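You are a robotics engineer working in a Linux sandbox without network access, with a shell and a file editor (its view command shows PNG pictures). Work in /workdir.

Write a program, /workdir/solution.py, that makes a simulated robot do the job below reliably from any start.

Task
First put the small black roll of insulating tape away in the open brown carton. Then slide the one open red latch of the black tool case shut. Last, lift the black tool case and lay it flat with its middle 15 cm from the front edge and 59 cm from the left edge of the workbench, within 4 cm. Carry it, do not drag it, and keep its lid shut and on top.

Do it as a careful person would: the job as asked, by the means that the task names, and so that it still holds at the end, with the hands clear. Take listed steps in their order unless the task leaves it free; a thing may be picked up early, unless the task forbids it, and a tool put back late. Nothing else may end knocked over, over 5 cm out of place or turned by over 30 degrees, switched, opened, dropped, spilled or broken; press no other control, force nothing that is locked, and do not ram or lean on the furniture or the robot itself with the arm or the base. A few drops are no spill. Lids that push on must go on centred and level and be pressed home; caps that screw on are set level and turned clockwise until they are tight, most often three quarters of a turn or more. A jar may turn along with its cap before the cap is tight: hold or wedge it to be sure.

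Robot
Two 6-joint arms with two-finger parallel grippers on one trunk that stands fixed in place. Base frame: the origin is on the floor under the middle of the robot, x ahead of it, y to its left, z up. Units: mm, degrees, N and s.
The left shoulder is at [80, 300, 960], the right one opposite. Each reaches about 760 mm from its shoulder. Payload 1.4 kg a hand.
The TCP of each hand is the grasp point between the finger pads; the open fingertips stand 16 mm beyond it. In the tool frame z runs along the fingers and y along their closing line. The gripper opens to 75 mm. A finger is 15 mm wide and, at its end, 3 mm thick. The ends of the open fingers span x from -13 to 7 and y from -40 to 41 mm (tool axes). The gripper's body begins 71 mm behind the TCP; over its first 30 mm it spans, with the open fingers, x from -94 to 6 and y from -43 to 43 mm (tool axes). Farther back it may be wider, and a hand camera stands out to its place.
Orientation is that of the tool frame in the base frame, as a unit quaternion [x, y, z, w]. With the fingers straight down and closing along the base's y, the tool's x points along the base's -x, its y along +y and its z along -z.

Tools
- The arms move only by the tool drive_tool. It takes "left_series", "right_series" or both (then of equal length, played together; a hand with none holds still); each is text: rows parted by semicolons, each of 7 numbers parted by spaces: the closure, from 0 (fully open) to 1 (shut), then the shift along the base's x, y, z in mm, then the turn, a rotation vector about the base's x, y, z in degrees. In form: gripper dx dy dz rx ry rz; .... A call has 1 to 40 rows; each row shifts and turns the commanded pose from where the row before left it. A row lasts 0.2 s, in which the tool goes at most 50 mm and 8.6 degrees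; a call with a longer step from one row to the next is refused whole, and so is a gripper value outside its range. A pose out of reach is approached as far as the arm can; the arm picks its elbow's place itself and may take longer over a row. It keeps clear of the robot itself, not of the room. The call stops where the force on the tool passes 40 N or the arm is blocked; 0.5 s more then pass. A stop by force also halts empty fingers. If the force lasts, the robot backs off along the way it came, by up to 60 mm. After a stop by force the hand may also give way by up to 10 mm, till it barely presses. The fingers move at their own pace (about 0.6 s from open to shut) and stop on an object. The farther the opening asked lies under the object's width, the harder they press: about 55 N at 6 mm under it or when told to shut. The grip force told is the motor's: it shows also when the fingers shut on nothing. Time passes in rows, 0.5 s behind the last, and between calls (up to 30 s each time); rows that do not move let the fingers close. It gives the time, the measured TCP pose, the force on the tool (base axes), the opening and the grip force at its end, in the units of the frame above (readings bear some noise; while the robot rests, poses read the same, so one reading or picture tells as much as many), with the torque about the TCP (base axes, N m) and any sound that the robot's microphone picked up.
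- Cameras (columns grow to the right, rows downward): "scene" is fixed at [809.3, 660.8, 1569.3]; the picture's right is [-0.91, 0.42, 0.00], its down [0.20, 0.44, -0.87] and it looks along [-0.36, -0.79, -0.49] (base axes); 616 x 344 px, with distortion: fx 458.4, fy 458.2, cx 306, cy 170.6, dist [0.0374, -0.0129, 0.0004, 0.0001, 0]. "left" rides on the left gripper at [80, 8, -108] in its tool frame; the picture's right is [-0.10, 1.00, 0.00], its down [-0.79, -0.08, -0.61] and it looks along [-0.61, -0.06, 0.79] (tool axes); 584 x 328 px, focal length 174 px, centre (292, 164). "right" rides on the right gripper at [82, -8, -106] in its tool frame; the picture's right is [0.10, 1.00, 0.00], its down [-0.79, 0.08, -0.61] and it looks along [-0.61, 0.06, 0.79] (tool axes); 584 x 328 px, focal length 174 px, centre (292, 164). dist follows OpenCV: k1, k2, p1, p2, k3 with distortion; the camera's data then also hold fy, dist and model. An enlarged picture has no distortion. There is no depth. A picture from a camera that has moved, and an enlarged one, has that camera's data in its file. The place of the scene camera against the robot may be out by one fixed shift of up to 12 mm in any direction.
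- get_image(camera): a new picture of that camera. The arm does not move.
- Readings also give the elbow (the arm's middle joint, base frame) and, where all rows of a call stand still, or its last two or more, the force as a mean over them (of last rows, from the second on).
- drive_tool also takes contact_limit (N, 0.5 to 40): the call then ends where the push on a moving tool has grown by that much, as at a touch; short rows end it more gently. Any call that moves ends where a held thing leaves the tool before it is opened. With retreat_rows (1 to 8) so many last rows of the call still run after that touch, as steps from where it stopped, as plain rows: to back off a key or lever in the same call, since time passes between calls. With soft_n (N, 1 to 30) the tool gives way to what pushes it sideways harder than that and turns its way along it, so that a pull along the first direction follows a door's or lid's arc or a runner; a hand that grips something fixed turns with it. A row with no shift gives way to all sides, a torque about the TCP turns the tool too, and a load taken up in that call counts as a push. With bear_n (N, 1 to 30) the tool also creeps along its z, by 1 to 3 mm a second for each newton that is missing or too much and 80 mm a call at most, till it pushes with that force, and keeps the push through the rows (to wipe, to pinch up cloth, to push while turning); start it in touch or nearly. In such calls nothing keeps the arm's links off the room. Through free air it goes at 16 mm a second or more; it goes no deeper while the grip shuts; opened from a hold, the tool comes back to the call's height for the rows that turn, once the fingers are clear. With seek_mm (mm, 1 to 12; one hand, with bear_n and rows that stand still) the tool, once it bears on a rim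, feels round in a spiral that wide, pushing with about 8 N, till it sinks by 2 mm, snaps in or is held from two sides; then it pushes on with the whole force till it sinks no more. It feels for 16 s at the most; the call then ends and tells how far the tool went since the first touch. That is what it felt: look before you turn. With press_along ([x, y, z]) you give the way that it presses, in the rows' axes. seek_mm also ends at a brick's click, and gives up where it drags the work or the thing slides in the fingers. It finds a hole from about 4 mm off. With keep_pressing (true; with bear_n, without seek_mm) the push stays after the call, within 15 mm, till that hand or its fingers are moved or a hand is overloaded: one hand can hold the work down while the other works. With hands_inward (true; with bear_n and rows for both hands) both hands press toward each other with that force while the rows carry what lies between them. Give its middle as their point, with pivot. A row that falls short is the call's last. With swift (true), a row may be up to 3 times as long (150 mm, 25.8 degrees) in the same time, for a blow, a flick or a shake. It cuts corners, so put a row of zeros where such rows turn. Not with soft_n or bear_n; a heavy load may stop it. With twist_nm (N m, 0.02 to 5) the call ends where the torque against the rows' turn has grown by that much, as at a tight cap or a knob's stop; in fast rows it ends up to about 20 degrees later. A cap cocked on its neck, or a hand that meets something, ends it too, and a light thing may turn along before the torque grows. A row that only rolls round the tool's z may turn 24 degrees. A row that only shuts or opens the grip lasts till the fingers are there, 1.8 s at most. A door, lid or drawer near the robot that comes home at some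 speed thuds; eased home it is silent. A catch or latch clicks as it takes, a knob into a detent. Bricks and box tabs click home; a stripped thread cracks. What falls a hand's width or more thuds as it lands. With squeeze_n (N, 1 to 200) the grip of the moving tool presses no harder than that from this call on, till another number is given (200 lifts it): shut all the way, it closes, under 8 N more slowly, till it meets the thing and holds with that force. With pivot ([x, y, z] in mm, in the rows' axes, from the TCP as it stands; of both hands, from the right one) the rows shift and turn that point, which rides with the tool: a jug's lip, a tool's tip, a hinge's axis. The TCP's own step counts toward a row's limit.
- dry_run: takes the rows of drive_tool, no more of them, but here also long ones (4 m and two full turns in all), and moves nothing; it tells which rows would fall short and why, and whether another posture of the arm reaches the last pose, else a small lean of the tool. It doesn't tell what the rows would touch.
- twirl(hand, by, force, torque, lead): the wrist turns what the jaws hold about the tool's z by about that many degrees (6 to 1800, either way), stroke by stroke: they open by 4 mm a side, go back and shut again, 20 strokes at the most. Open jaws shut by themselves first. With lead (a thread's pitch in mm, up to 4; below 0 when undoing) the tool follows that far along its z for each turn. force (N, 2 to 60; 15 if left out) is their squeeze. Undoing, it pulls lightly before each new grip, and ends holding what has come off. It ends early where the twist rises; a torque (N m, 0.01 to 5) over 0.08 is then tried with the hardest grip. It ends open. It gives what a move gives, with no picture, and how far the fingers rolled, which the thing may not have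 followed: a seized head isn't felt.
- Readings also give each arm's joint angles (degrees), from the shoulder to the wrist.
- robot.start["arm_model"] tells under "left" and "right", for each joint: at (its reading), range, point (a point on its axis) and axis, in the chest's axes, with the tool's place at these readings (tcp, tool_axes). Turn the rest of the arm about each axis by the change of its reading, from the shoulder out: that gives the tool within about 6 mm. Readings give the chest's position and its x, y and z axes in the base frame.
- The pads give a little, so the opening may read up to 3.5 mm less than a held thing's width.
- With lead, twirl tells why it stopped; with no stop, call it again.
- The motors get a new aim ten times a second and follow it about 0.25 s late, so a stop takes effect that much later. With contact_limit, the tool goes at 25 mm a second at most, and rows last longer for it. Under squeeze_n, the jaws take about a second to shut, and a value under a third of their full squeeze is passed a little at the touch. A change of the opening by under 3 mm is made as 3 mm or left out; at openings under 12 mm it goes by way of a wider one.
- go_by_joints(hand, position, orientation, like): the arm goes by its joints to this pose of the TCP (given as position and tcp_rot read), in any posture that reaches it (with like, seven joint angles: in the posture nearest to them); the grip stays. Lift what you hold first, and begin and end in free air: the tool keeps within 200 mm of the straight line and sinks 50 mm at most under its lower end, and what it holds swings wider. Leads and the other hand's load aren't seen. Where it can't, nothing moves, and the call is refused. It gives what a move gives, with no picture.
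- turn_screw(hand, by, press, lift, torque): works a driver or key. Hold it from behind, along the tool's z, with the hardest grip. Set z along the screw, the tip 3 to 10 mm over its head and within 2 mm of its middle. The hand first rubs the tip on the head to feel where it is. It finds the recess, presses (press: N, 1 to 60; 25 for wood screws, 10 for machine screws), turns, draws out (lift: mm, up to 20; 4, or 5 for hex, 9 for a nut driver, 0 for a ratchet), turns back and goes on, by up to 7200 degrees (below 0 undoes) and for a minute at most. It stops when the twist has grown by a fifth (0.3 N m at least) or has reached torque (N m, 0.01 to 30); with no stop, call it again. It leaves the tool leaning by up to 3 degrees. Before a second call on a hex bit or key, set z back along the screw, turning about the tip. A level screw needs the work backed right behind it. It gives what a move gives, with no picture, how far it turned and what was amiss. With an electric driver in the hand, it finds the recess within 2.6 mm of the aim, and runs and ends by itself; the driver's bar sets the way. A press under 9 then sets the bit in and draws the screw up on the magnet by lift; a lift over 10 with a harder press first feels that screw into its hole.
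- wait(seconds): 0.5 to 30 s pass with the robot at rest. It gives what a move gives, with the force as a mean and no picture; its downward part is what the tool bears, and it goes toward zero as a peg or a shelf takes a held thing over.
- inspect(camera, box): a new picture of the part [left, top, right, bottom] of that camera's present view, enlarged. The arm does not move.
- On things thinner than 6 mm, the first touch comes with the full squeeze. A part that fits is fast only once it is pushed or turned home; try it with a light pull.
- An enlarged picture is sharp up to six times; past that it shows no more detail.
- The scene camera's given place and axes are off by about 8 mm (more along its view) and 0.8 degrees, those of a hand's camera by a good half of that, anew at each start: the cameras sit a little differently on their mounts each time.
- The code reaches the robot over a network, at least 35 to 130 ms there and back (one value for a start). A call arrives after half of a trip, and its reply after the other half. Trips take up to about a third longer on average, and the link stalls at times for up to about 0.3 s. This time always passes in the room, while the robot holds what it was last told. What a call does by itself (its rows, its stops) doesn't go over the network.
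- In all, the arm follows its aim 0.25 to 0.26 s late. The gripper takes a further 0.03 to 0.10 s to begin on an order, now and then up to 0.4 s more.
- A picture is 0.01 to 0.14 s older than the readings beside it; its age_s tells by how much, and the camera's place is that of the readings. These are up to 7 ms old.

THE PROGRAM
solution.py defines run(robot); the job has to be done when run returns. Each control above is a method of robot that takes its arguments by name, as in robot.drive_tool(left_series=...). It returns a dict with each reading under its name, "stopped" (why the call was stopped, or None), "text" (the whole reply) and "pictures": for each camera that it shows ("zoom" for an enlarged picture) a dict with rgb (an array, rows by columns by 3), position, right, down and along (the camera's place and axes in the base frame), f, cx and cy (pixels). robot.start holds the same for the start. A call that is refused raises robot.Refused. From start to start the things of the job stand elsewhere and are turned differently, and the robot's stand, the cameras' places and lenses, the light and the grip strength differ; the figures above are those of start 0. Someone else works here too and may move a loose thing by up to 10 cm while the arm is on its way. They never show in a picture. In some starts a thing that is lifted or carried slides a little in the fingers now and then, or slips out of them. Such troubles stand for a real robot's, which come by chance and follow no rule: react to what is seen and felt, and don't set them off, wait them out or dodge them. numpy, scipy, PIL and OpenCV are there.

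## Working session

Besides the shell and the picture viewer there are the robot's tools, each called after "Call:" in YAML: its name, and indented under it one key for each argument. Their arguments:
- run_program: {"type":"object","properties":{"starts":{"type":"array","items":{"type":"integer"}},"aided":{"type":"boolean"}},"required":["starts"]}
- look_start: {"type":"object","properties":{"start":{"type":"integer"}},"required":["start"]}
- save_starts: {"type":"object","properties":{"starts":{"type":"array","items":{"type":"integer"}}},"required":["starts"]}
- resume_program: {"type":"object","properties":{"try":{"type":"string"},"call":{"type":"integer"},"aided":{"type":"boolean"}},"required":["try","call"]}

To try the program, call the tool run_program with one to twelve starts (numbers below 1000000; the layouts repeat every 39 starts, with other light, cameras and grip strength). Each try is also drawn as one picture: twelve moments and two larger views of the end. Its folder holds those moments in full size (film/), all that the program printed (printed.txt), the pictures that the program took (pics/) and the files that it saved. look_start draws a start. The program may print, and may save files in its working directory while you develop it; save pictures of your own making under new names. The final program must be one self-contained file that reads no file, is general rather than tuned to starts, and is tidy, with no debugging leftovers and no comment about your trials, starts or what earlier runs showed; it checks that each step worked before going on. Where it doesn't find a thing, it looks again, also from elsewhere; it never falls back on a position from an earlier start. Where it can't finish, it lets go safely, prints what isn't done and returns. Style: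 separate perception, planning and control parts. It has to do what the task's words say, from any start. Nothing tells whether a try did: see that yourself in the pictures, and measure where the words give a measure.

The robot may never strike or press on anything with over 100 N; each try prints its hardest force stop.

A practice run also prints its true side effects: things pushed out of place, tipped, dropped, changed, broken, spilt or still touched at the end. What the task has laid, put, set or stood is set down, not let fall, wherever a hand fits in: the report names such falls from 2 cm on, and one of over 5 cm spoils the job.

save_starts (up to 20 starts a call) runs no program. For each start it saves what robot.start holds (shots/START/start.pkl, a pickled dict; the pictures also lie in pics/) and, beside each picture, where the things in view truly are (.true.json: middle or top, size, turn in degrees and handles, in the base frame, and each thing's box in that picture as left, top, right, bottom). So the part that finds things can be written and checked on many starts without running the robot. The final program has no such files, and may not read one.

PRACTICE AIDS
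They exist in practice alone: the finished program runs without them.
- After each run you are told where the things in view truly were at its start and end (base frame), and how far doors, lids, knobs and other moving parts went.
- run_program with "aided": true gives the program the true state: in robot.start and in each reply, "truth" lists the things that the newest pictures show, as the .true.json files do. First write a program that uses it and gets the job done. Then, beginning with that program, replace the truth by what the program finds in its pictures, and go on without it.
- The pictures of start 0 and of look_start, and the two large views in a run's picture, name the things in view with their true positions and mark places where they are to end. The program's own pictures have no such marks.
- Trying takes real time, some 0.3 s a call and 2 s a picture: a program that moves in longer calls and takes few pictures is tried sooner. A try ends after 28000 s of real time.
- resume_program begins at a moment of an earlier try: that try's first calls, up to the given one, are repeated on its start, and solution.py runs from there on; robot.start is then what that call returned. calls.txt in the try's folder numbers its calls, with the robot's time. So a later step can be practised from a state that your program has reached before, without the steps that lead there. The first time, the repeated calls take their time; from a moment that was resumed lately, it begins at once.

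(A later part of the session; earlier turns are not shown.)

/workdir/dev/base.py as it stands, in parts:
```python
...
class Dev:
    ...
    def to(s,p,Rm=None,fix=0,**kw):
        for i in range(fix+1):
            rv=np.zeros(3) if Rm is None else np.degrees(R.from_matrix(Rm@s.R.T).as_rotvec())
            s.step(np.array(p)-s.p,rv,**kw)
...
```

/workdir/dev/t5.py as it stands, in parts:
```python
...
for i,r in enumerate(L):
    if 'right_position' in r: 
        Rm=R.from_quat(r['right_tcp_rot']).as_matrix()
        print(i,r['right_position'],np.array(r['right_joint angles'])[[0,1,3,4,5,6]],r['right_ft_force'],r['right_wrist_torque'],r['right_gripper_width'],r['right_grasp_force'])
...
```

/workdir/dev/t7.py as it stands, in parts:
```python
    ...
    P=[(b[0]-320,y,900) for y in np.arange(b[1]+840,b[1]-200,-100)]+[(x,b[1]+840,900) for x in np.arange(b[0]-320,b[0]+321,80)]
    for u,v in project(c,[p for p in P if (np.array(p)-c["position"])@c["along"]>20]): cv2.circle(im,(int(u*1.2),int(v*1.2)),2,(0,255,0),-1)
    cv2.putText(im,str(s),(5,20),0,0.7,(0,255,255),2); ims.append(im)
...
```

View /workdir/pics/a.png

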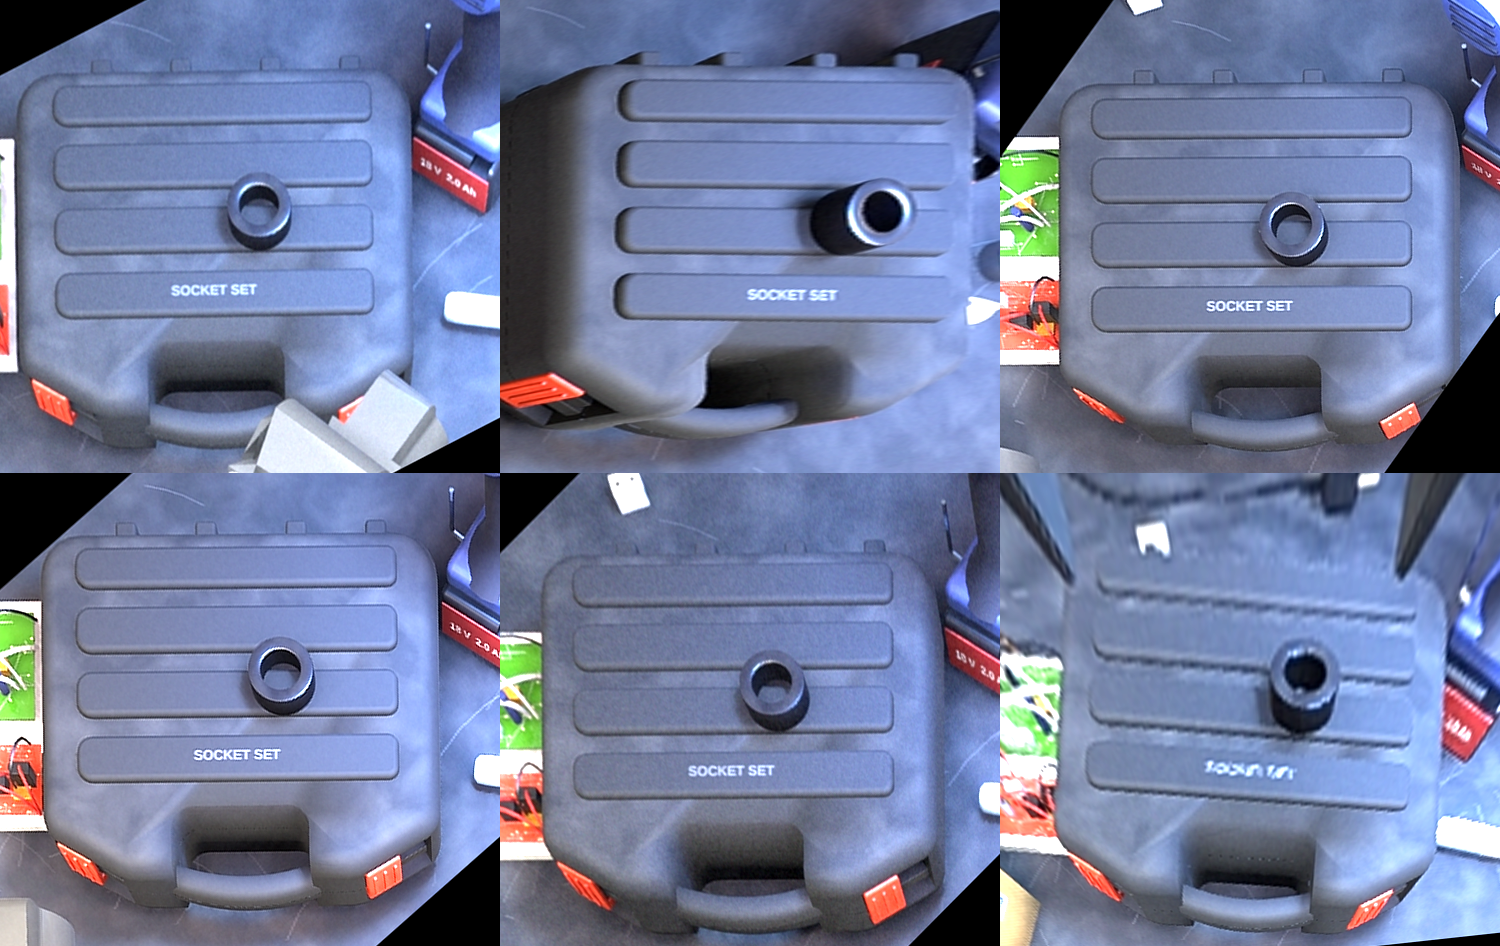

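```bash
mkdir -p /workdir/src; cd /workdir/src; cat > a_head.py <<'E'
"""Put the tape away in the carton, slide the open latch shut and carry the tool case to its place.

Units are mm, degrees, N and s. Places are in the robot's base frame unless a name says otherwise.
The parts are: geometry, perception, planning, control and the job itself.
"""
from dataclasses import dataclass, replace
from itertools import product

import cv2
import numpy as np
from scipy.spatial.transform import Rotation

# ======================================================================================================
# Geometry
# ======================================================================================================
X, Y, Z = np.eye(3)


def vec(*values):
    return np.array(values, float)


def unit(v):
    return v / np.maximum(np.linalg.norm(v, axis=-1, keepdims=True), 1e-9)


def turn(rotvec):
    """The rotation matrix (or matrices) of a rotation vector in degrees."""
    return Rotation.from_rotvec(np.radians(rotvec)).as_matrix()


def rotvec_of(matrix):
    return np.degrees(Rotation.from_matrix(matrix).as_rotvec())


def wrapped(angle):
    return (angle + 180) % 360 - 180


def bearing(v):
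    return np.degrees(np.arctan2(v[1], v[0]))


def heading(angle):
    return vec(np.cos(np.radians(angle)), np.sin(np.radians(angle)), 0)


@dataclass(frozen=True)
class Pose:
    p: np.ndarray
    R: np.ndarray

    def apply(self, points):
        return np.asarray(points, float) @ self.R.T + self.p

    def local(self, points):
        return (np.asarray(points, float) - self.p) @ self.R

    def shifted(self, shift):
        return Pose(self.p + shift, self.R)

    def backed(self, distance):
        """The pose drawn back along its own z."""
        return self.shifted(-distance * self.R[:, 2])

    def __matmul__(self, other):
        return Pose(self.apply(other.p), self.R @ other.R)

    def inverse(self):
        return Pose(-self.p @ self.R, self.R.T)


E
cat > b_engine.py <<'E'
# ======================================================================================================
# Perception: pictures, and fitting a known shape to them
# ======================================================================================================
SPOT, STEP, LINE = 0, 1, 2      # how often a cue's direction goes round when its mark is turned once


def blurred(image, sigma):
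    return cv2.GaussianBlur(image, (0, 0), sigma)


def saturated(field, knee):
    return field / (np.linalg.norm(field, axis=-1, keepdims=True) + knee)


def gradient(image, sigma=0.8):
    smooth = blurred(image, sigma)
    return np.dstack([cv2.Sobel(smooth, -1, 1, 0, scale=1 / 8), cv2.Sobel(smooth, -1, 0, 1, scale=1 / 8)])


def as_spots(image):
    return np.dstack([image, np.zeros_like(image)])


class View:
    """A picture with its camera. Its cues are fields of 2-vectors that marks of a shape are matched to."""

    def __init__(self, picture, pivot=None):
        self.rgb = np.asarray(picture["rgb"], np.float32)
        self.camera = Pose(vec(*picture["position"]),
                           np.array([picture["right"], picture["down"], picture["along"]], float).T)
        self.focal = vec(picture["f"], picture.get("fy") or picture["f"])
        self.centre = vec(picture["cx"], picture["cy"])
        self.radial = vec(*picture["dist"][:2]) if picture.get("dist") is not None else np.zeros(2)
        self.pivot = self.camera.p if pivot is None else pivot      # its errors of direction turn about this
        self.size = vec(*self.rgb.shape[1::-1])
        self.clear = np.ones(self.rgb.shape[:2], np.float32)
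        self.light = np.log(self.rgb.mean(axis=2) + 12)
        self.fields = {}

    def project(self, points):
        local = self.camera.local(points)
        flat = local[..., :2] / np.maximum(local[..., 2:], 1)
        if self.radial.any():
            r2 = np.minimum((flat ** 2).sum(axis=-1, keepdims=True), 1)
            flat = flat * (1 + r2 * (self.radial[0] + r2 * self.radial[1]))
        return flat * self.focal + self.centre

    def on_level(self, pixel, height):
        ray = self.camera.R @ np.append((pixel - self.centre) / self.focal, 1)
        return self.camera.p + ray * (height - self.camera.p[2]) / ray[2]

    def pixels_per_mm(self, point):
        return self.focal[0] / max(self.camera.local(point)[2], 60)

    def hide(self, solids):
        """Leave out what lies behind these convex sets of points."""
        for points in solids:
            points = points[self.camera.local(points)[:, 2] > 5]
            if len(points) > 2:
                cv2.fillConvexPoly(self.clear, cv2.convexHull(self.project(points).astype(np.int32)), 0)
        self.clear = cv2.erode(self.clear, np.ones((7, 7)))
        self.fields.clear()

    def read(self, image, pixels):
        grid = pixels.reshape(-1, pixels.shape[-2], 2).astype(np.float32)
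        return cv2.remap(image, grid, None, cv2.INTER_LINEAR).reshape(pixels.shape[:-1] + image.shape[2:])

    def field(self, cue, blur):
        key = cue, round(2 * np.log2(blur)) if blur > 0.7 else None
        if key not in self.fields:
            if key[1] is None:
                self.fields[key] = (cue.measure(self) * self.clear[..., None]).astype(np.float32)
            else:
                sigma = 2 ** (key[1] / 2)
                self.fields[key] = blurred(self.field(cue, 0), sigma) * float(np.hypot(1, sigma / 1.3))
        return self.fields[key]

    def redness(self):
        r, g, b = np.moveaxis(self.rgb, 2, 0)
        return np.clip(((r - np.maximum(g, b)) / (r + 30) - 0.22) / 0.2, 0, 1)

    def brownness(self):
        r, g, b = np.moveaxis(self.rgb, 2, 0)
        warm = np.clip(((r - b) / (r + 15) - 0.2) / 0.15, 0, 1)
        return warm * np.clip((g - b) / (np.abs(r - b) + 1) / 0.15 - 1.5, 0, 1)


@dataclass(frozen=True)
class Cue:
    order: int
    measure: callable


def dark_lines(view):
    smooth = blurred(view.light, 0.9)
    xx, yy, xy = (cv2.Sobel(smooth, -1, *order, scale=1 / 4) for order in ((2, 0), (0, 2), (1, 1)))
    field = np.dstack([xx - yy, 2 * xy]) * (xx + yy > 0)[..., None]
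    return saturated(field, 0.004 + 2 * np.median(np.abs(xx - yy)))


def any_edges(view):
    field = 0
    for channel in np.moveaxis(np.log(view.rgb + 20), 2, 0):
        gx, gy = np.moveaxis(gradient(channel), 2, 0)
        field = field + np.dstack([gx * gx - gy * gy, 2 * gx * gy]) / 3
    return saturated(field, 0.03 ** 2)


def white_print(view):
    ground = cv2.medianBlur(view.rgb.mean(axis=2).astype(np.uint8), 21)
    return as_spots(np.clip((np.log((view.rgb.min(axis=2) + 12) / (ground + 12.0)) - 0.1) / 0.3, 0, 1))


DARK_LINE = Cue(LINE, dark_lines)
EDGE = Cue(LINE, any_edges)
WHITE = Cue(SPOT, white_print)
RED = Cue(SPOT, lambda view: as_spots(view.redness()))
TO_LIGHT = Cue(STEP, lambda view: saturated(gradient(view.light), 0.06))
TO_RED = Cue(STEP, lambda view: saturated(gradient(view.redness()), 0.1))
TO_BROWN = Cue(STEP, lambda view: saturated(gradient(view.brownness()), 0.1))


@dataclass(frozen=True)
class Marks:
    """Points of a shape, in its own frame, at which a cue is expected to run along the tangents."""
    cue: Cue
    points: np.ndarray
    tangents: np.ndarray
    weight: float = 1.0

    def where(self, keep):
        return replace(self, points=self.points[keep], tangents=self.tangents[keep])

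    def rising_to(self, side, eye):
        """For a step cue: the same marks, with the cue's value higher on that side of them."""
        sense = np.sign((np.cross(side, self.tangents) * (eye - self.points)).sum(axis=1, keepdims=True))
        return replace(self, tangents=self.tangents * sense)


def marks_along(cue, corners, spacing, weight=1.0):
    corners = np.array(corners, float)
    run = np.append(0, np.cumsum(np.linalg.norm(np.diff(corners, axis=0), axis=1)))
    count = max(1, round(run[-1] / spacing))
    at = (np.arange(count) + 0.5) * run[-1] / count
    points = np.stack([np.interp(at, run, column) for column in corners.T], axis=1)
    return Marks(cue, points, unit(np.diff(corners, axis=0))[np.searchsorted(run, at) - 1], weight)


def joined(marks):
    """One set of marks for each cue and weight."""
    groups = {}
    for m in marks:
        if len(m.points):
            groups.setdefault((m.cue, m.weight), []).append(m)
    return [Marks(cue, np.vstack([m.points for m in ms]), np.vstack([m.tangents for m in ms]), weight)
            for (cue, weight), ms in groups.items()]


@dataclass(frozen=True)
class Sighting:
    """A level thing as a camera finds it: x, y, z, yaw, and the rotation vector of the camera's error."""
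    values: np.ndarray
    match: float = 0.0

    @property
    def p(self):
        return self.values[:3]

    @property
    def yaw(self):
        return self.values[3]

    @property
    def lean(self):
        return self.values[4:]

    @property
    def pose(self):
        return Pose(self.p, turn(Z * self.yaw))


def sighting(p, yaw=0.0, lean=(0, 0, 0)):
    return Sighting(vec(*p, yaw, *lean))


class Fit:
    """Fits a shape to one view. A shape is a function from the eye's place in its frame to its marks."""

    def __init__(self, view, shape, guess, spread):
        self.view, self.shape = view, shape
        self.mean, self.spread = guess.values, np.maximum(spread, 1e-3)
        self.scale = view.pixels_per_mm(guess.p)
        self.marks = self.marks_at(self.mean)

    def placed(self, values):
        lean = turn(values[:, 4:])
        shift = np.einsum("hij,hj->hi", lean, values[:, :3] - self.view.pivot) + self.view.pivot
        return shift, lean @ turn(values[:, 3:4] * Z)

    def marks_at(self, values):
        (p,), (R,) = self.placed(values[None])
        return joined(self.shape(Pose(p, R).local(self.view.camera.p)))

    def seen(self, marks, placed):
        """Pixels and unit normals (as complex numbers) of the marks, for many placings at once."""
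        shift, R = placed
        ends = np.vstack([marks.points, marks.points + marks.tangents]) @ R.transpose(0, 2, 1) + shift[:, None]
        pixels, ahead = np.split(self.view.project(ends), 2, axis=1)
        tangent = (ahead - pixels) @ np.array([1, 1j])
        return pixels, 1j * tangent / (np.abs(tangent) + 1e-9)

    def response(self, cue, pixels, normals, blur):
        field = self.view.read(self.view.field(cue, blur), pixels)
        wanted = normals ** cue.order
        return np.minimum(field[..., 0] * wanted.real + field[..., 1] * wanted.imag, 1)

    def scores(self, values, blur):
        placed = self.placed(values)
        total = sum(m.weight * self.response(m.cue, *self.seen(m, placed), blur).sum(axis=1) for m in self.marks)
        doubt = (((values - self.mean) / self.spread) ** 2).sum(axis=1)
        return total / sum(m.weight * len(m.points) for m in self.marks) - 0.002 * doubt

    def search(self, rng, tries, blur_mm, seeds=12):
        """The best of many random placings, each improved by ever smaller random steps."""
        values = self.mean + self.spread * rng.standard_normal((tries, 7))
        values[0] = self.mean
        values = values[np.argsort(-self.scores(values, blur_mm * self.scale))[:seeds]]
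        extent = max(np.linalg.norm(m.points, axis=1).max() for m in self.marks)
        lever = np.linalg.norm(self.mean[:3] - self.view.pivot) + extent
        for blur in blur_mm * 0.8 ** np.arange(8):
            step = np.minimum(self.spread / 2, blur * vec(0.7, 0.7, 0.5, 60 / extent, *[35 / lever] * 3))
            trials = values[:, None] + step * rng.standard_normal((len(values), 16, 7))
            trials[:, 0] = values
            scores = self.scores(trials.reshape(-1, 7), blur * self.scale).reshape(len(values), -1)
            values = trials[np.arange(len(values)), scores.argmax(axis=1)]
        order = np.argsort(-scores.max(axis=1))
        return list(zip(scores.max(axis=1)[order], values[order]))

    def refine(self, values, reaches=(7, 5, 4, 3, 2, 2)):
        """Least squares on the distances from the marks to their cues across them, within so many pixels."""
        self.marks = self.marks_at(values)
        for reach in reaches:
            offsets = np.linspace(-reach, reach, 4 * reach + 1)
            placed = self.placed(np.vstack([values, values + 0.01 * np.eye(7)]))
            matrix, right = np.diag(self.spread ** -2), (self.mean - values) / self.spread ** 2
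            for m in (m for m in self.marks if m.cue.order != SPOT):
                pixels, normals = self.seen(m, placed)
                across = np.stack([normals[0].real, normals[0].imag], axis=1)
                profile = self.response(m.cue, pixels[0] + offsets[:, None, None] * across, normals[0], 0)
                pull = np.maximum(profile, 0) ** 4 * np.exp(-(offsets[:, None] / reach) ** 2)
                miss = offsets @ pull / (pull.sum(axis=0) + 1e-9)
                trust = m.weight * np.maximum(profile.max(axis=0), 0) ** 2 / (1 + (2 * miss / reach) ** 2) / 2
                slopes = ((pixels[1:] - pixels[0]) * across).sum(axis=2) / 0.01
                matrix, right = matrix + (slopes * trust) @ slopes.T, right + slopes @ (trust * miss)
            values = values + np.linalg.solve(matrix, right)
        return Sighting(values, self.match(values))

    def match(self, values):
        """The mean response of the marks that are in sight; less where over half of them are not."""
        placed = self.placed(values[None])
        total = shown = whole = 0
        for m in self.marks:
            pixels, normals = self.seen(m, placed)
            total += m.weight * self.response(m.cue, pixels, normals, 0.8).sum()
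            shown += m.weight * self.view.read(self.view.clear, pixels).sum()
            whole += m.weight * len(m.points)
        return float(total / max(shown, whole / 2) - 0.001 * (((values - self.mean) / self.spread) ** 2).sum())


def best_fits(view, shape, guesses, spread, tries=1500, blur_mm=10.0, keep=4):
    """Sightings of the shape near the guesses, the best first."""
    rng = np.random.default_rng(0)
    found = []
    for guess in guesses:
        fit = Fit(view, shape, guess, vec(*spread))
        found += [(score, values, fit) for score, values in fit.search(rng, tries, blur_mm)]
    distinct = []
    for _, values, fit in sorted(found, key=lambda item: -item[0]):
        if all(np.abs(values - other).max() > 6 for other, _ in distinct) and len(distinct) < keep:
            distinct.append((values, fit))
    return sorted((fit.refine(values) for values, fit in distinct), key=lambda s: -s.match)


E
cat > c_shapes.py <<'E'
# ======================================================================================================
# Perception: the shapes of the things
# ======================================================================================================
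# The tool case: origin at its middle, x from the handle to the hinge.
CASE_HALF = vec(140, 150, 38)
RIB_SPANS = ((-64, -30), (-15, 19), (34, 68), (83, 113))
RIB_HALF_LENGTH, RIB_CORNER, RIB_LINE_Z = 119.5, 9, 36.5
LATCH_TRAVEL, LATCH_HALF_LENGTH, LATCH_HALF_HEIGHT = 26, 14, 15


def latch_track(side):
    """Middle of the shut latch's face, the way it opens and the face's normal; side is 1 (left) or -1."""
    return vec(-118, 106 * side, 0), vec(0.5, 0.866 * side, 0), vec(-0.866, 0.5 * side, 0)


def rounded_rectangle(x_span, half_y, radius, z):
    centres = ((x_span[1] - radius, half_y - radius), (x_span[0] + radius, half_y - radius),
               (x_span[0] + radius, radius - half_y), (x_span[1] - radius, radius - half_y))
    corners = [vec(*centre, z) + radius * heading(90 * quarter + angle)
               for quarter, centre in enumerate(centres) for angle in (0, 30, 60, 90)]
    return corners + corners[:1]


def case_shape(eye):
    marks = [marks_along(WHITE, [(-45.5, -30, 38), (-45.5, 30, 38)], 6, 2.0)]
    for span in RIB_SPANS:
        outline = rounded_rectangle(span, RIB_HALF_LENGTH, RIB_CORNER, RIB_LINE_Z)
        long_sides, ends = marks_along(DARK_LINE, outline, 16), marks_along(DARK_LINE, outline, 5)
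        marks += [long_sides.where(np.abs(long_sides.points[:, 1]) < 108), ends.where(np.abs(ends.points[:, 1]) > 110)]
    for side in (1, -1):
        middle, way, normal = latch_track(side)
        if unit(eye - middle) @ normal > 0.1:
            track = np.array([middle - 10 * way, middle + (LATCH_TRAVEL + 10) * way])
            marks.append(marks_along(RED, track, 6, 2.0))
    return marks


E
cd ../dev; cat > lib.py <<'E'
import glob,json,pickle,time,sys
for f in sorted(glob.glob('/workdir/src/[a-z]_*.py')): exec(compile(open(f).read(),f,'exec'))
np.set_printoptions(suppress=True,precision=1,linewidth=200)
def load(f):
    c=json.load(open(f[:-4]+'.json')); c['rgb']=cv2.imread(f)[...,::-1].copy(); return c
def truth(s):
    T={}
    for c in ('left','right','scene'):
        T.update({t['name']:t for t in json.load(open(f'/workdir/shots/{s%39}/pics/000_{c}.true.json'))['things']})
    return T
def start(s): return pickle.load(open(f'/workdir/shots/{s}/start.pkl','rb'))
def draw(view,shape,s,k=2,im=None,gain=1.3,txt=''):
    if im is None: im=cv2.resize(np.clip(view.rgb[...,::-1]*gain,0,255).astype(np.uint8),None,fx=k,fy=k,interpolation=cv2.INTER_CUBIC)
    f=Fit(view,shape,s,np.ones(7)); pl=f.placed(s.values[None])
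    for m in f.marks:
        px,n=f.seen(m,pl)
        for (u,v),nn in zip(px[0],n[0]):
            if abs(u)>3000 or abs(v)>3000: continue
            c=(int(round((u+.5)*k-.5)),int(round((v+.5)*k-.5)))
            cv2.circle(im,c,1,[(255,0,255),(0,255,255),(0,255,0)][m.cue.order],-1)
            if m.cue.order==1: cv2.line(im,c,(int(c[0]+4*nn.real),int(c[1]+4*nn.imag)),(0,200,255),1)
    cv2.putText(im,txt,(5,18),0,0.55,(0,255,255),1)
    return im
def sheet(ims,cols,out='/workdir/pics/a.png'):
    h=max(i.shape[0] for i in ims); w=max(i.shape[1] for i in ims)
    ims=[cv2.copyMakeBorder(i,0,h-i.shape[0],0,w-i.shape[1],0) for i in ims]
    while len(ims)%cols: ims.append(ims[0]*0)
    cv2.imwrite(out,np.vstack([np.hstack(ims[i:i+cols]) for i in range(0,len(ims),cols)]))
E
cat > t10.py <<'E'
exec(open('lib.py').read())
for s in range(39):
    v=View(start(s)['pictures']['scene']); c=np.array(truth(s)['tool case']['centre'])+[0,0,19]
    t=time.time()
    F=best_fits(v,case_shape,[sighting((650,-350,938),y) for y in range(-180,180,30)],(130,180,3,12,.3,.3,.3),tries=3000,blur_mm=12)
    print(s,'%.1fs'%(time.time()-t),'%.2f mm/px'%(1/v.pixels_per_mm(c)),[(np.r_[f.p-c,f.yaw].round().astype(int).tolist(),round(f.match,2)) for f in F[:3]])
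E
python3 t10.py
```

```text
0 2.6s 2.60 mm/px [([-10, 2, -2, 0], 0.41), ([-10, 3, -2, 0], 0.41), ([-10, 3, -2, 0], 0.41)]
1 2.4s 2.63 mm/px [([-13, -12, -2, 0], 0.46), ([-13, -12, -2, 0], 0.46), ([-13, -12, -2, 0], 0.46)]
2 3.2s 2.71 mm/px [([-7, -28, -1, -1], 0.45), ([-7, -28, -1, -1], 0.45), ([-8, -28, -1, -1], 0.45)]
3 3.1s 3.42 mm/px [([21, 9, -1, 1], 0.41), ([21, 9, -1, 1], 0.41), ([21, 9, -1, 1], 0.41)]
4 2.6s 2.71 mm/px [([-8, -17, -1, -1], 0.46), ([-8, -17, -1, -1], 0.46), ([-8, -17, -1, -1], 0.46)]
5 2.4s 2.53 mm/px [([0, -2, -3, -1], 0.38), ([0, -2, -3, -1], 0.38), ([0, -2, -3, -1], 0.38)]
6 2.7s 2.66 mm/px [([26, 5, -2, 1], 0.4), ([26, 5, -2, 1], 0.4), ([26, 6, -1, 1], 0.4)]
7 2.5s 2.84 mm/px [([-19, -5, -1, 0], 0.36), ([-19, -5, -1, 0], 0.36), ([-19, -5, -1, 0], 0.36)]
8 2.6s 2.55 mm/px [([9, -28, -1, 1], 0.48), ([9, -28, -1, 1], 0.48), ([9, -28, -1, 1], 0.48)]
9 2.5s 2.36 mm/px [([12, 0, -2, -1], 0.4), ([12, 0, -2, -1], 0.4), ([12, 0, -2, -1], 0.4)]
10 2.5s 2.86 mm/px [([9, 8, 0, 0], 0.37), ([9, 8, 0, 0], 0.37), ([8, 8, 0, 0], 0.37)]
11 2.6s 3.65 mm/px [([-2, -21, 0, 0], 0.33), ([-2, -21, 0, 0], 0.33), ([-2, -21, 0, 0], 0.33)]
12 4.0s 2.25 mm/px [([10, 14, -2, 0], 0.38), ([10, 14, -2, 0], 0.38), ([9, 14, -2, 0], 0.38)]
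13 3.9s 3.01 mm/px [([3, -4, -1, -1], 0.35), ([2, -4, -1, -1], 0.35), ([2, -4, -1, -1], 0.35)]
14 3.6s 2.69 mm/px [([28, -26, 0, 1], 0.47), ([28, -26, 0, 1], 0.47), ([28, -26, 0, 1], 0.47)]
15 5.2s 2.28 mm/px [([13, -2, -2, 0], 0.43), ([13, -2, -2, 0], 0.43), ([13, -2, -2, 0], 0.43)]
16 5.0s 3.53 mm/px [([-8, -8, 0, 0], 0.37), ([-8, -8, 0, 0], 0.37), ([-8, -9, 0, 0], 0.36)]
17 3.1s 2.72 mm/px [([5, -3, -2, -1], 0.44), ([5, -3, -2, -1], 0.44), ([5, -3, -2, -1], 0.44)]
18 3.2s 3.08 mm/px [([18, -2, -1, 0], 0.29), ([18, -2, -1, 0], 0.29), ([17, -2, 0, 0], 0.29)]
19 2.4s 2.17 mm/px [([18, -30, -1, -1], 0.49), ([18, -30, -1, -1], 0.49), ([18, -30, -1, -1], 0.49)]
20 2.4s 4.31 mm/px [([105, 64, 0, -175], 0.27), ([-6, 39, -1, 0], 0.26), ([-6, 40, -1, 0], 0.25)]
21 2.4s 3.57 mm/px [([-5, 14, 1, 1], 0.29), ([-5, 16, 1, 1], 0.28), ([-5, 16, 1, 1], 0.28)]
22 2.7s 2.64 mm/px [([7, -14, -2, 0], 0.45), ([7, -14, -2, 0], 0.45), ([6, -14, -2, 0], 0.44)]
23 2.7s 2.19 mm/px [([12, -9, -2, -1], 0.45), ([12, -9, -2, -1], 0.45), ([12, -9, -2, -1], 0.45)]
24 2.7s 2.40 mm/px [([-17, 2, -3, -1], 0.46), ([-17, 2, -3, -1], 0.46), ([-18, 2, -3, -1], 0.46)]
25 2.7s 2.93 mm/px [([5, 15, 0, 0], 0.41), ([5, 15, 0, 0], 0.41), ([5, 15, 0, 0], 0.41)]
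26 2.6s 2.34 mm/px [([6, -4, -1, 0], 0.44), ([6, -4, -1, 0], 0.44), ([6, -4, -1, 0], 0.44)]
27 2.5s 2.74 mm/px [([-35, -18, -1, 0], 0.41), ([-35, -18, -1, 0], 0.41), ([-35, -18, -1, 0], 0.41)]
28 2.5s 2.49 mm/px [([-21, -11, -2, -1], 0.43), ([-21, -11, -2, -1], 0.43), ([-21, -11, -2, -1], 0.42)]
29 2.6s 2.95 mm/px [([7, -12, -1, 0], 0.32), ([7, -12, -1, 0], 0.32), ([8, -12, -1, -1], 0.31)]
30 2.5s 2.64 mm/px [([-9, -6, -1, 0], 0.45), ([-9, -6, -1, 0], 0.45), ([-9, -6, -1, 0], 0.45)]
31 4.1s 2.32 mm/px [([-5, 27, -2, 0], 0.36), ([-5, 27, -2, 0], 0.36), ([-6, 27, -1, 0], 0.35)]
32 3.3s 2.68 mm/px [([12, 0, -2, 1], 0.43), ([12, 0, -2, 1], 0.43), ([12, 0, -2, 1], 0.42)]
33 2.6s 2.28 mm/px [([11, 29, -1, -1], 0.42), ([11, 29, -1, -1], 0.42), ([11, 29, -1, -1], 0.42)]
34 2.8s 2.74 mm/px [([12, -2, -1, 0], 0.4), ([12, -2, -1, 0], 0.4), ([12, -1, -1, 0], 0.4)]
35 2.3s 2.71 mm/px [([7, -42, 0, 0], 0.43), ([7, -42, 0, 0], 0.43), ([7, -42, 0, 0], 0.43)]
36 2.4s 2.75 mm/px [([-5, 32, 2, 1], 0.29), ([-5, 32, 2, 1], 0.29), ([-5, 32, 2, 1], 0.29)]
37 2.9s 2.28 mm/px [([17, -6, 1, 0], 0.46), ([17, -6, 1, 0], 0.46), ([17, -6, 1, 0], 0.46)]
38 2.6s 2.96 mm/px [([-7, 5, 0, -1], 0.36), ([-8, 5, 0, -1], 0.36), ([-7, 5, 0, -1], 0.36)]
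```

```bash
cd /workdir/dev; cat > t11.py <<'E'
exec(open('lib.py').read())
# mean picture of the right camera at the start, and the nominal mounts
for h in ('right','left'):
    M=[]
    for s in range(39):
        st=start(s); T=Pose(np.array(st[h+'_position']),Rotation.from_quat(st[h+'_tcp_rot']).as_matrix())
        v=View(st['pictures'][h]); C=T.inverse()@v.camera
        M.append(np.r_[C.p,C.R[:,2]*100,v.focal[0],v.centre,st[h+'_gripper_width']])
    print(h,np.mean(M,0),np.std(M,0))
st=start(3); h='right'; T=Pose(np.array(st[h+'_position']),Rotation.from_quat(st[h+'_tcp_rot']).as_matrix())
ims=[]
for s in (3,8):
    st=start(s); T=Pose(np.array(st[h+'_position']),Rotation.from_quat(st[h+'_tcp_rot']).as_matrix()); v=View(st['pictures'][h]); k=4
    im=cv2.resize(np.clip(v.rgb[...,::-1]*1.7,0,255).astype(np.uint8),None,fx=k,fy=k,interpolation=cv2.INTER_CUBIC)
    for sg in (1,-1):
        for P in [[(5,38,15),(5,44,-60)],[(5,41,15),(5,46,-15),(5,68,-60),(5,68,-72)],[(5,38,15),(-9,38,15),(-35,41,-20),(-55,42.5,-40),(-95,44,-60)]]:
            q=v.project(T.apply(np.array(P)*[1,sg,1])); cv2.polylines(im,[((q+.5)*k).astype(np.int32)],False,(0,255,0),1)
    ims.append(im[110*k:,110*k:470*k])
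sheet(ims,1)
E
python3 t11.py
```

```text
right [  79.8   -7.9 -108.   -60.9    6.    79.1  174.4  292.   164.    75. ] [0.7 0.5 0.7 0.1 0.1 0.1 0.  0.  0.  0.1]
left [  79.8    7.8 -108.   -60.9   -6.    79.1  174.4  292.   164.    75. ] [0.5 0.5 0.2 0.1 0.1 0.1 0.  0.  0.  0.1]
```

View /workdir/pics/a.png

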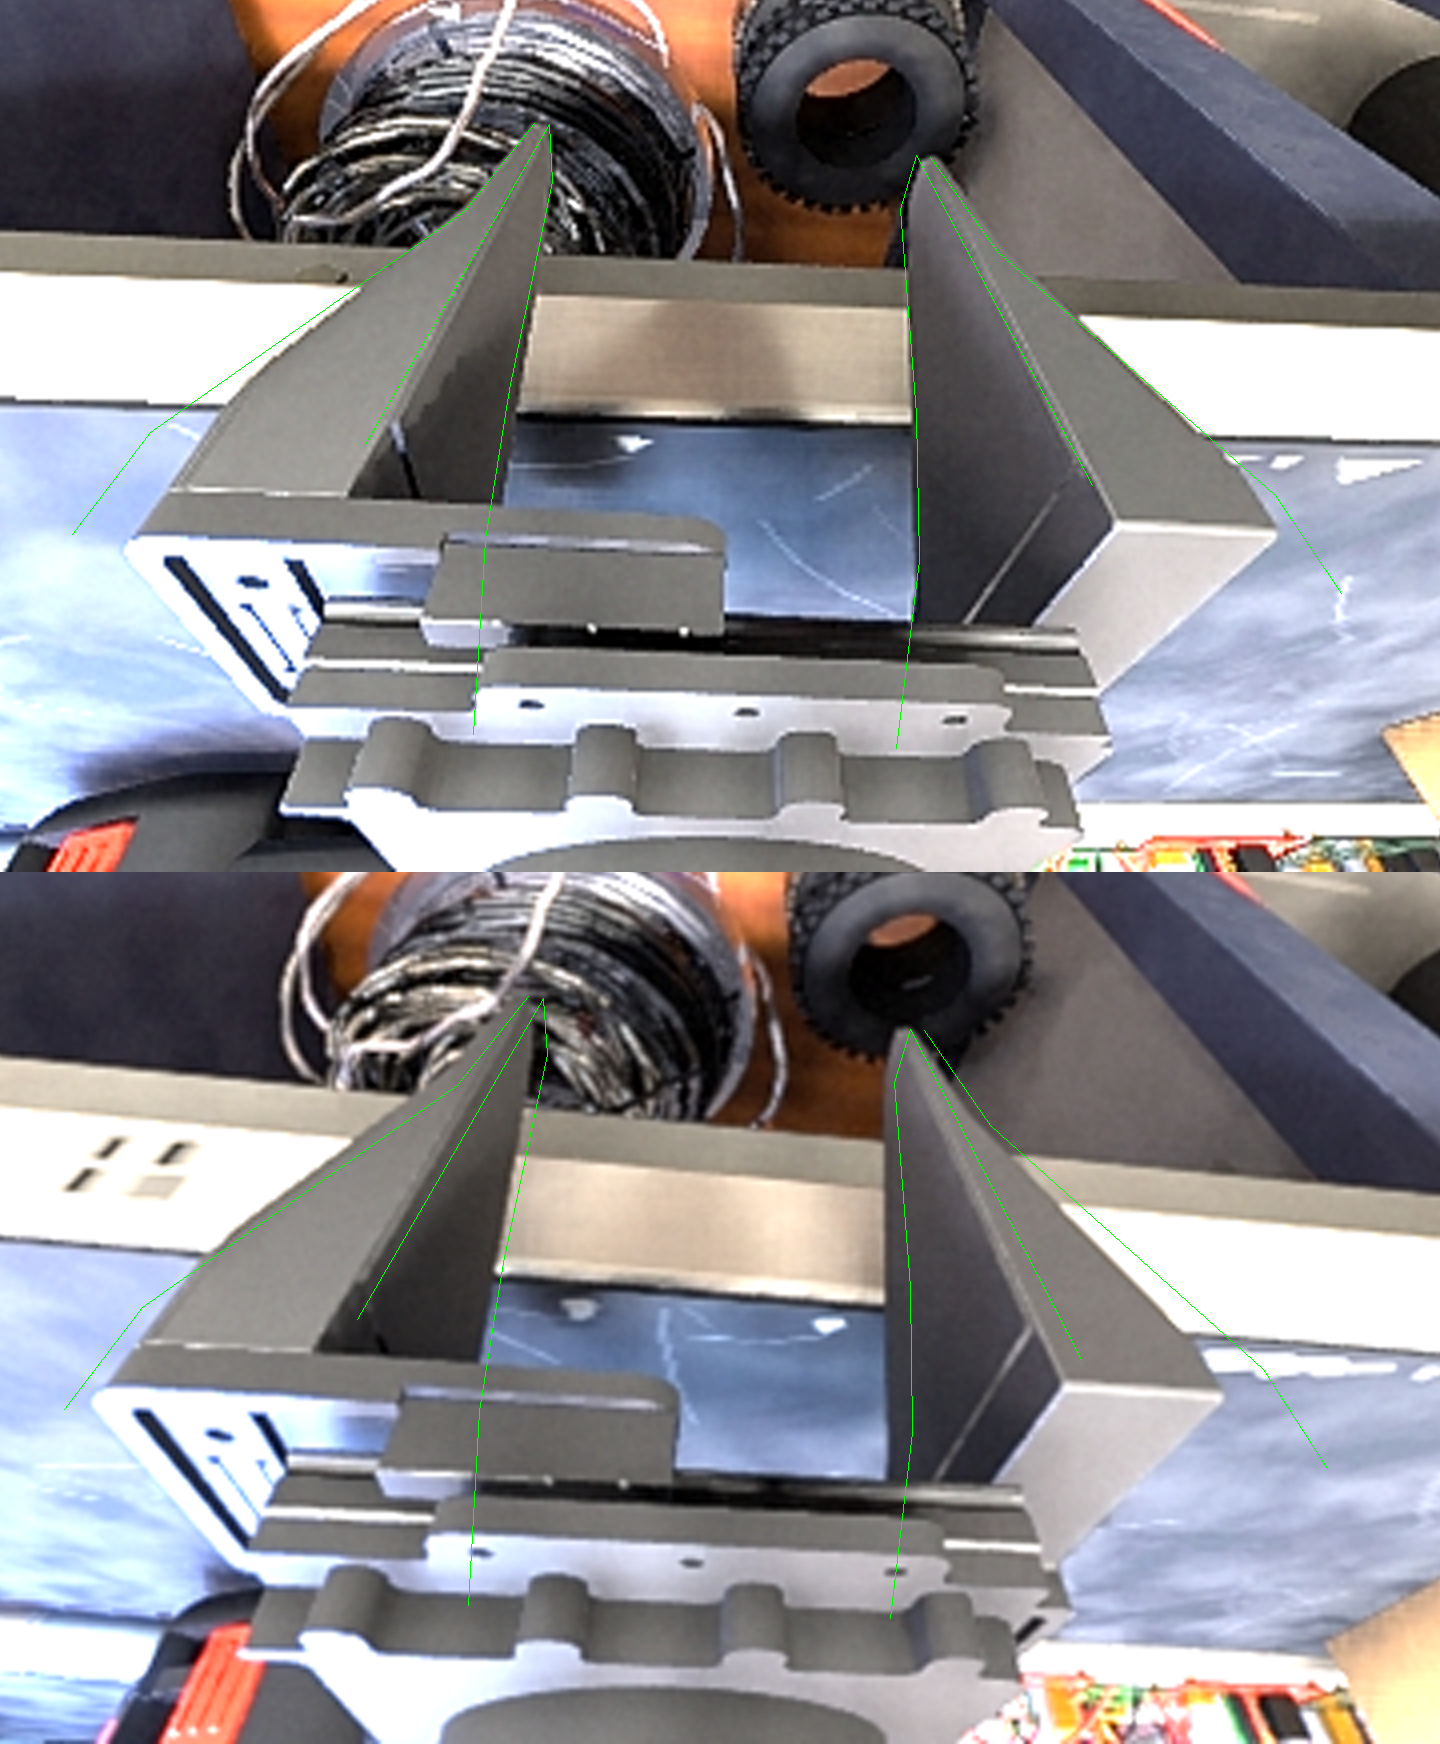

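```bash
cd /workdir/dev; cat > t12.py <<'E'
exec(open('lib.py').read())
LINES=eval(open('fing.txt').read())
def shape(eye): return [marks_along(EDGE,l,3) for l in LINES]
def rectv(v,Tf,o,a,b,ar,br,s):
    A,B=np.meshgrid(np.arange(*ar,1/s),np.arange(*br,1/s)); P=np.array(o)+A[...,None]*np.array(a)+B[...,None]*np.array(b)
    return v.read(v.rgb,v.project(Tf.apply(P)))
acc=0;acc2=0;acc3=0;V=[]
for s in range(39):
    st=start(s); T=Pose(np.array(st['right_position']),Rotation.from_quat(st['right_tcp_rot']).as_matrix())
    v=View(st['pictures']['right']); v.camera=T.inverse()@v.camera; v.pivot=v.camera.p
    f=best_fits(v,shape,[sighting((0,0,0))],(3,3,3,0,.3,.3,.3),tries=600,blur_mm=3,keep=2)[0]
    V.append(np.r_[f.values,f.match])
    (p,),(Rm,)=Fit(v,shape,f,np.ones(7)).placed(f.values[None]); Tf=Pose(p,Rm)
    acc=acc+rectv(v,Tf,(5,0,0),(0,1,0),(0,0,-1),(-85,85),(-30,100),7)/39
    acc2=acc2+np.hstack([rectv(v,Tf,(0,sg*38,15),(1,0,0),(0,sg*.08,-1),(-105,15),(-15,85),5) for sg in(-1,1)])/39
V=np.array(V); np.set_printoptions(precision=2); print(V.mean(0),V.std(0),np.sort(V[:,7])[:5])
im=np.clip(acc[...,::-1]*1.7,0,255).astype(np.uint8).copy()
for y in range(-80,85,10):
    cv2.putText(im,str(y),(int((y+85)*7)-10,12),0,.4,(0,255,255),1)
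    for z in range(-100,31,10): cv2.circle(im,(int((y+85)*7),int((30-z)*7)),1,(0,255,0),-1)
for z in range(-90,31,10): cv2.putText(im,str(z),(0,int((30-z)*7)+4),0,.4,(0,255,255),1)
for l in LINES:
    l=np.array(l,float)
    if (l[:,0]==5).all():
        for m in marks_along(EDGE,l,3).points: cv2.circle(im,(int((m[1]+85)*7),int((30-m[2])*7)),1,(0,0,255),-1)
im2=np.clip(acc2[...,::-1]*1.7,0,255).astype(np.uint8).copy()
for k in (0,600):
  for x in range(-100,15,10):
    cv2.putText(im2,str(x),(k+int((x+105)*5)-10,12),0,.4,(0,255,255),1)
    for z in range(-70,31,10): cv2.circle(im2,(k+int((x+105)*5),int((30-z)*5)),1,(0,255,0),-1)
  for l in LINES:
    l=np.array(l,float)
    if (l[:,0]!=5).any() and np.sign(l[0,1])==(1 if k else -1):
        for m in marks_along(EDGE,l,3).points: cv2.circle(im2,(k+int((m[0]+105)*5),int((30-m[2])*5)),1,(0,0,255),-1)
for z in range(-70,31,10): cv2.putText(im2,str(z),(0,int((30-z)*5)+4),0,.4,(0,255,255),1)
cv2.imwrite('/workdir/pics/a.png',np.vstack([cv2.copyMakeBorder(im,0,0,0,10,0),im2]))
E
cat > fing.txt <<'E'
[[(5,s*y,z) for y,z in l] for s in (1,-1) for l in ([(38,15),(44,-60)],[(41,15),(46,-15),(63,-55)])]+[[(x,s*y,z) for x,y,z in [(5,38,15),(-9,38,15),(-35,41,-20),(-55,42.5,-40)]] for s in(1,-1)]+[[(5,46,-65),(5,66,-65)],[(5,-64,-71),(5,-5,-71)]]
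E
python3 t12.py
```

```text
[-0.73  0.69  4.68 -0.    0.32  0.19 -0.11  0.63] [3.89 3.25 4.89 0.   0.15 0.07 0.1  0.06] [0.4  0.54 0.56 0.57 0.57]
```

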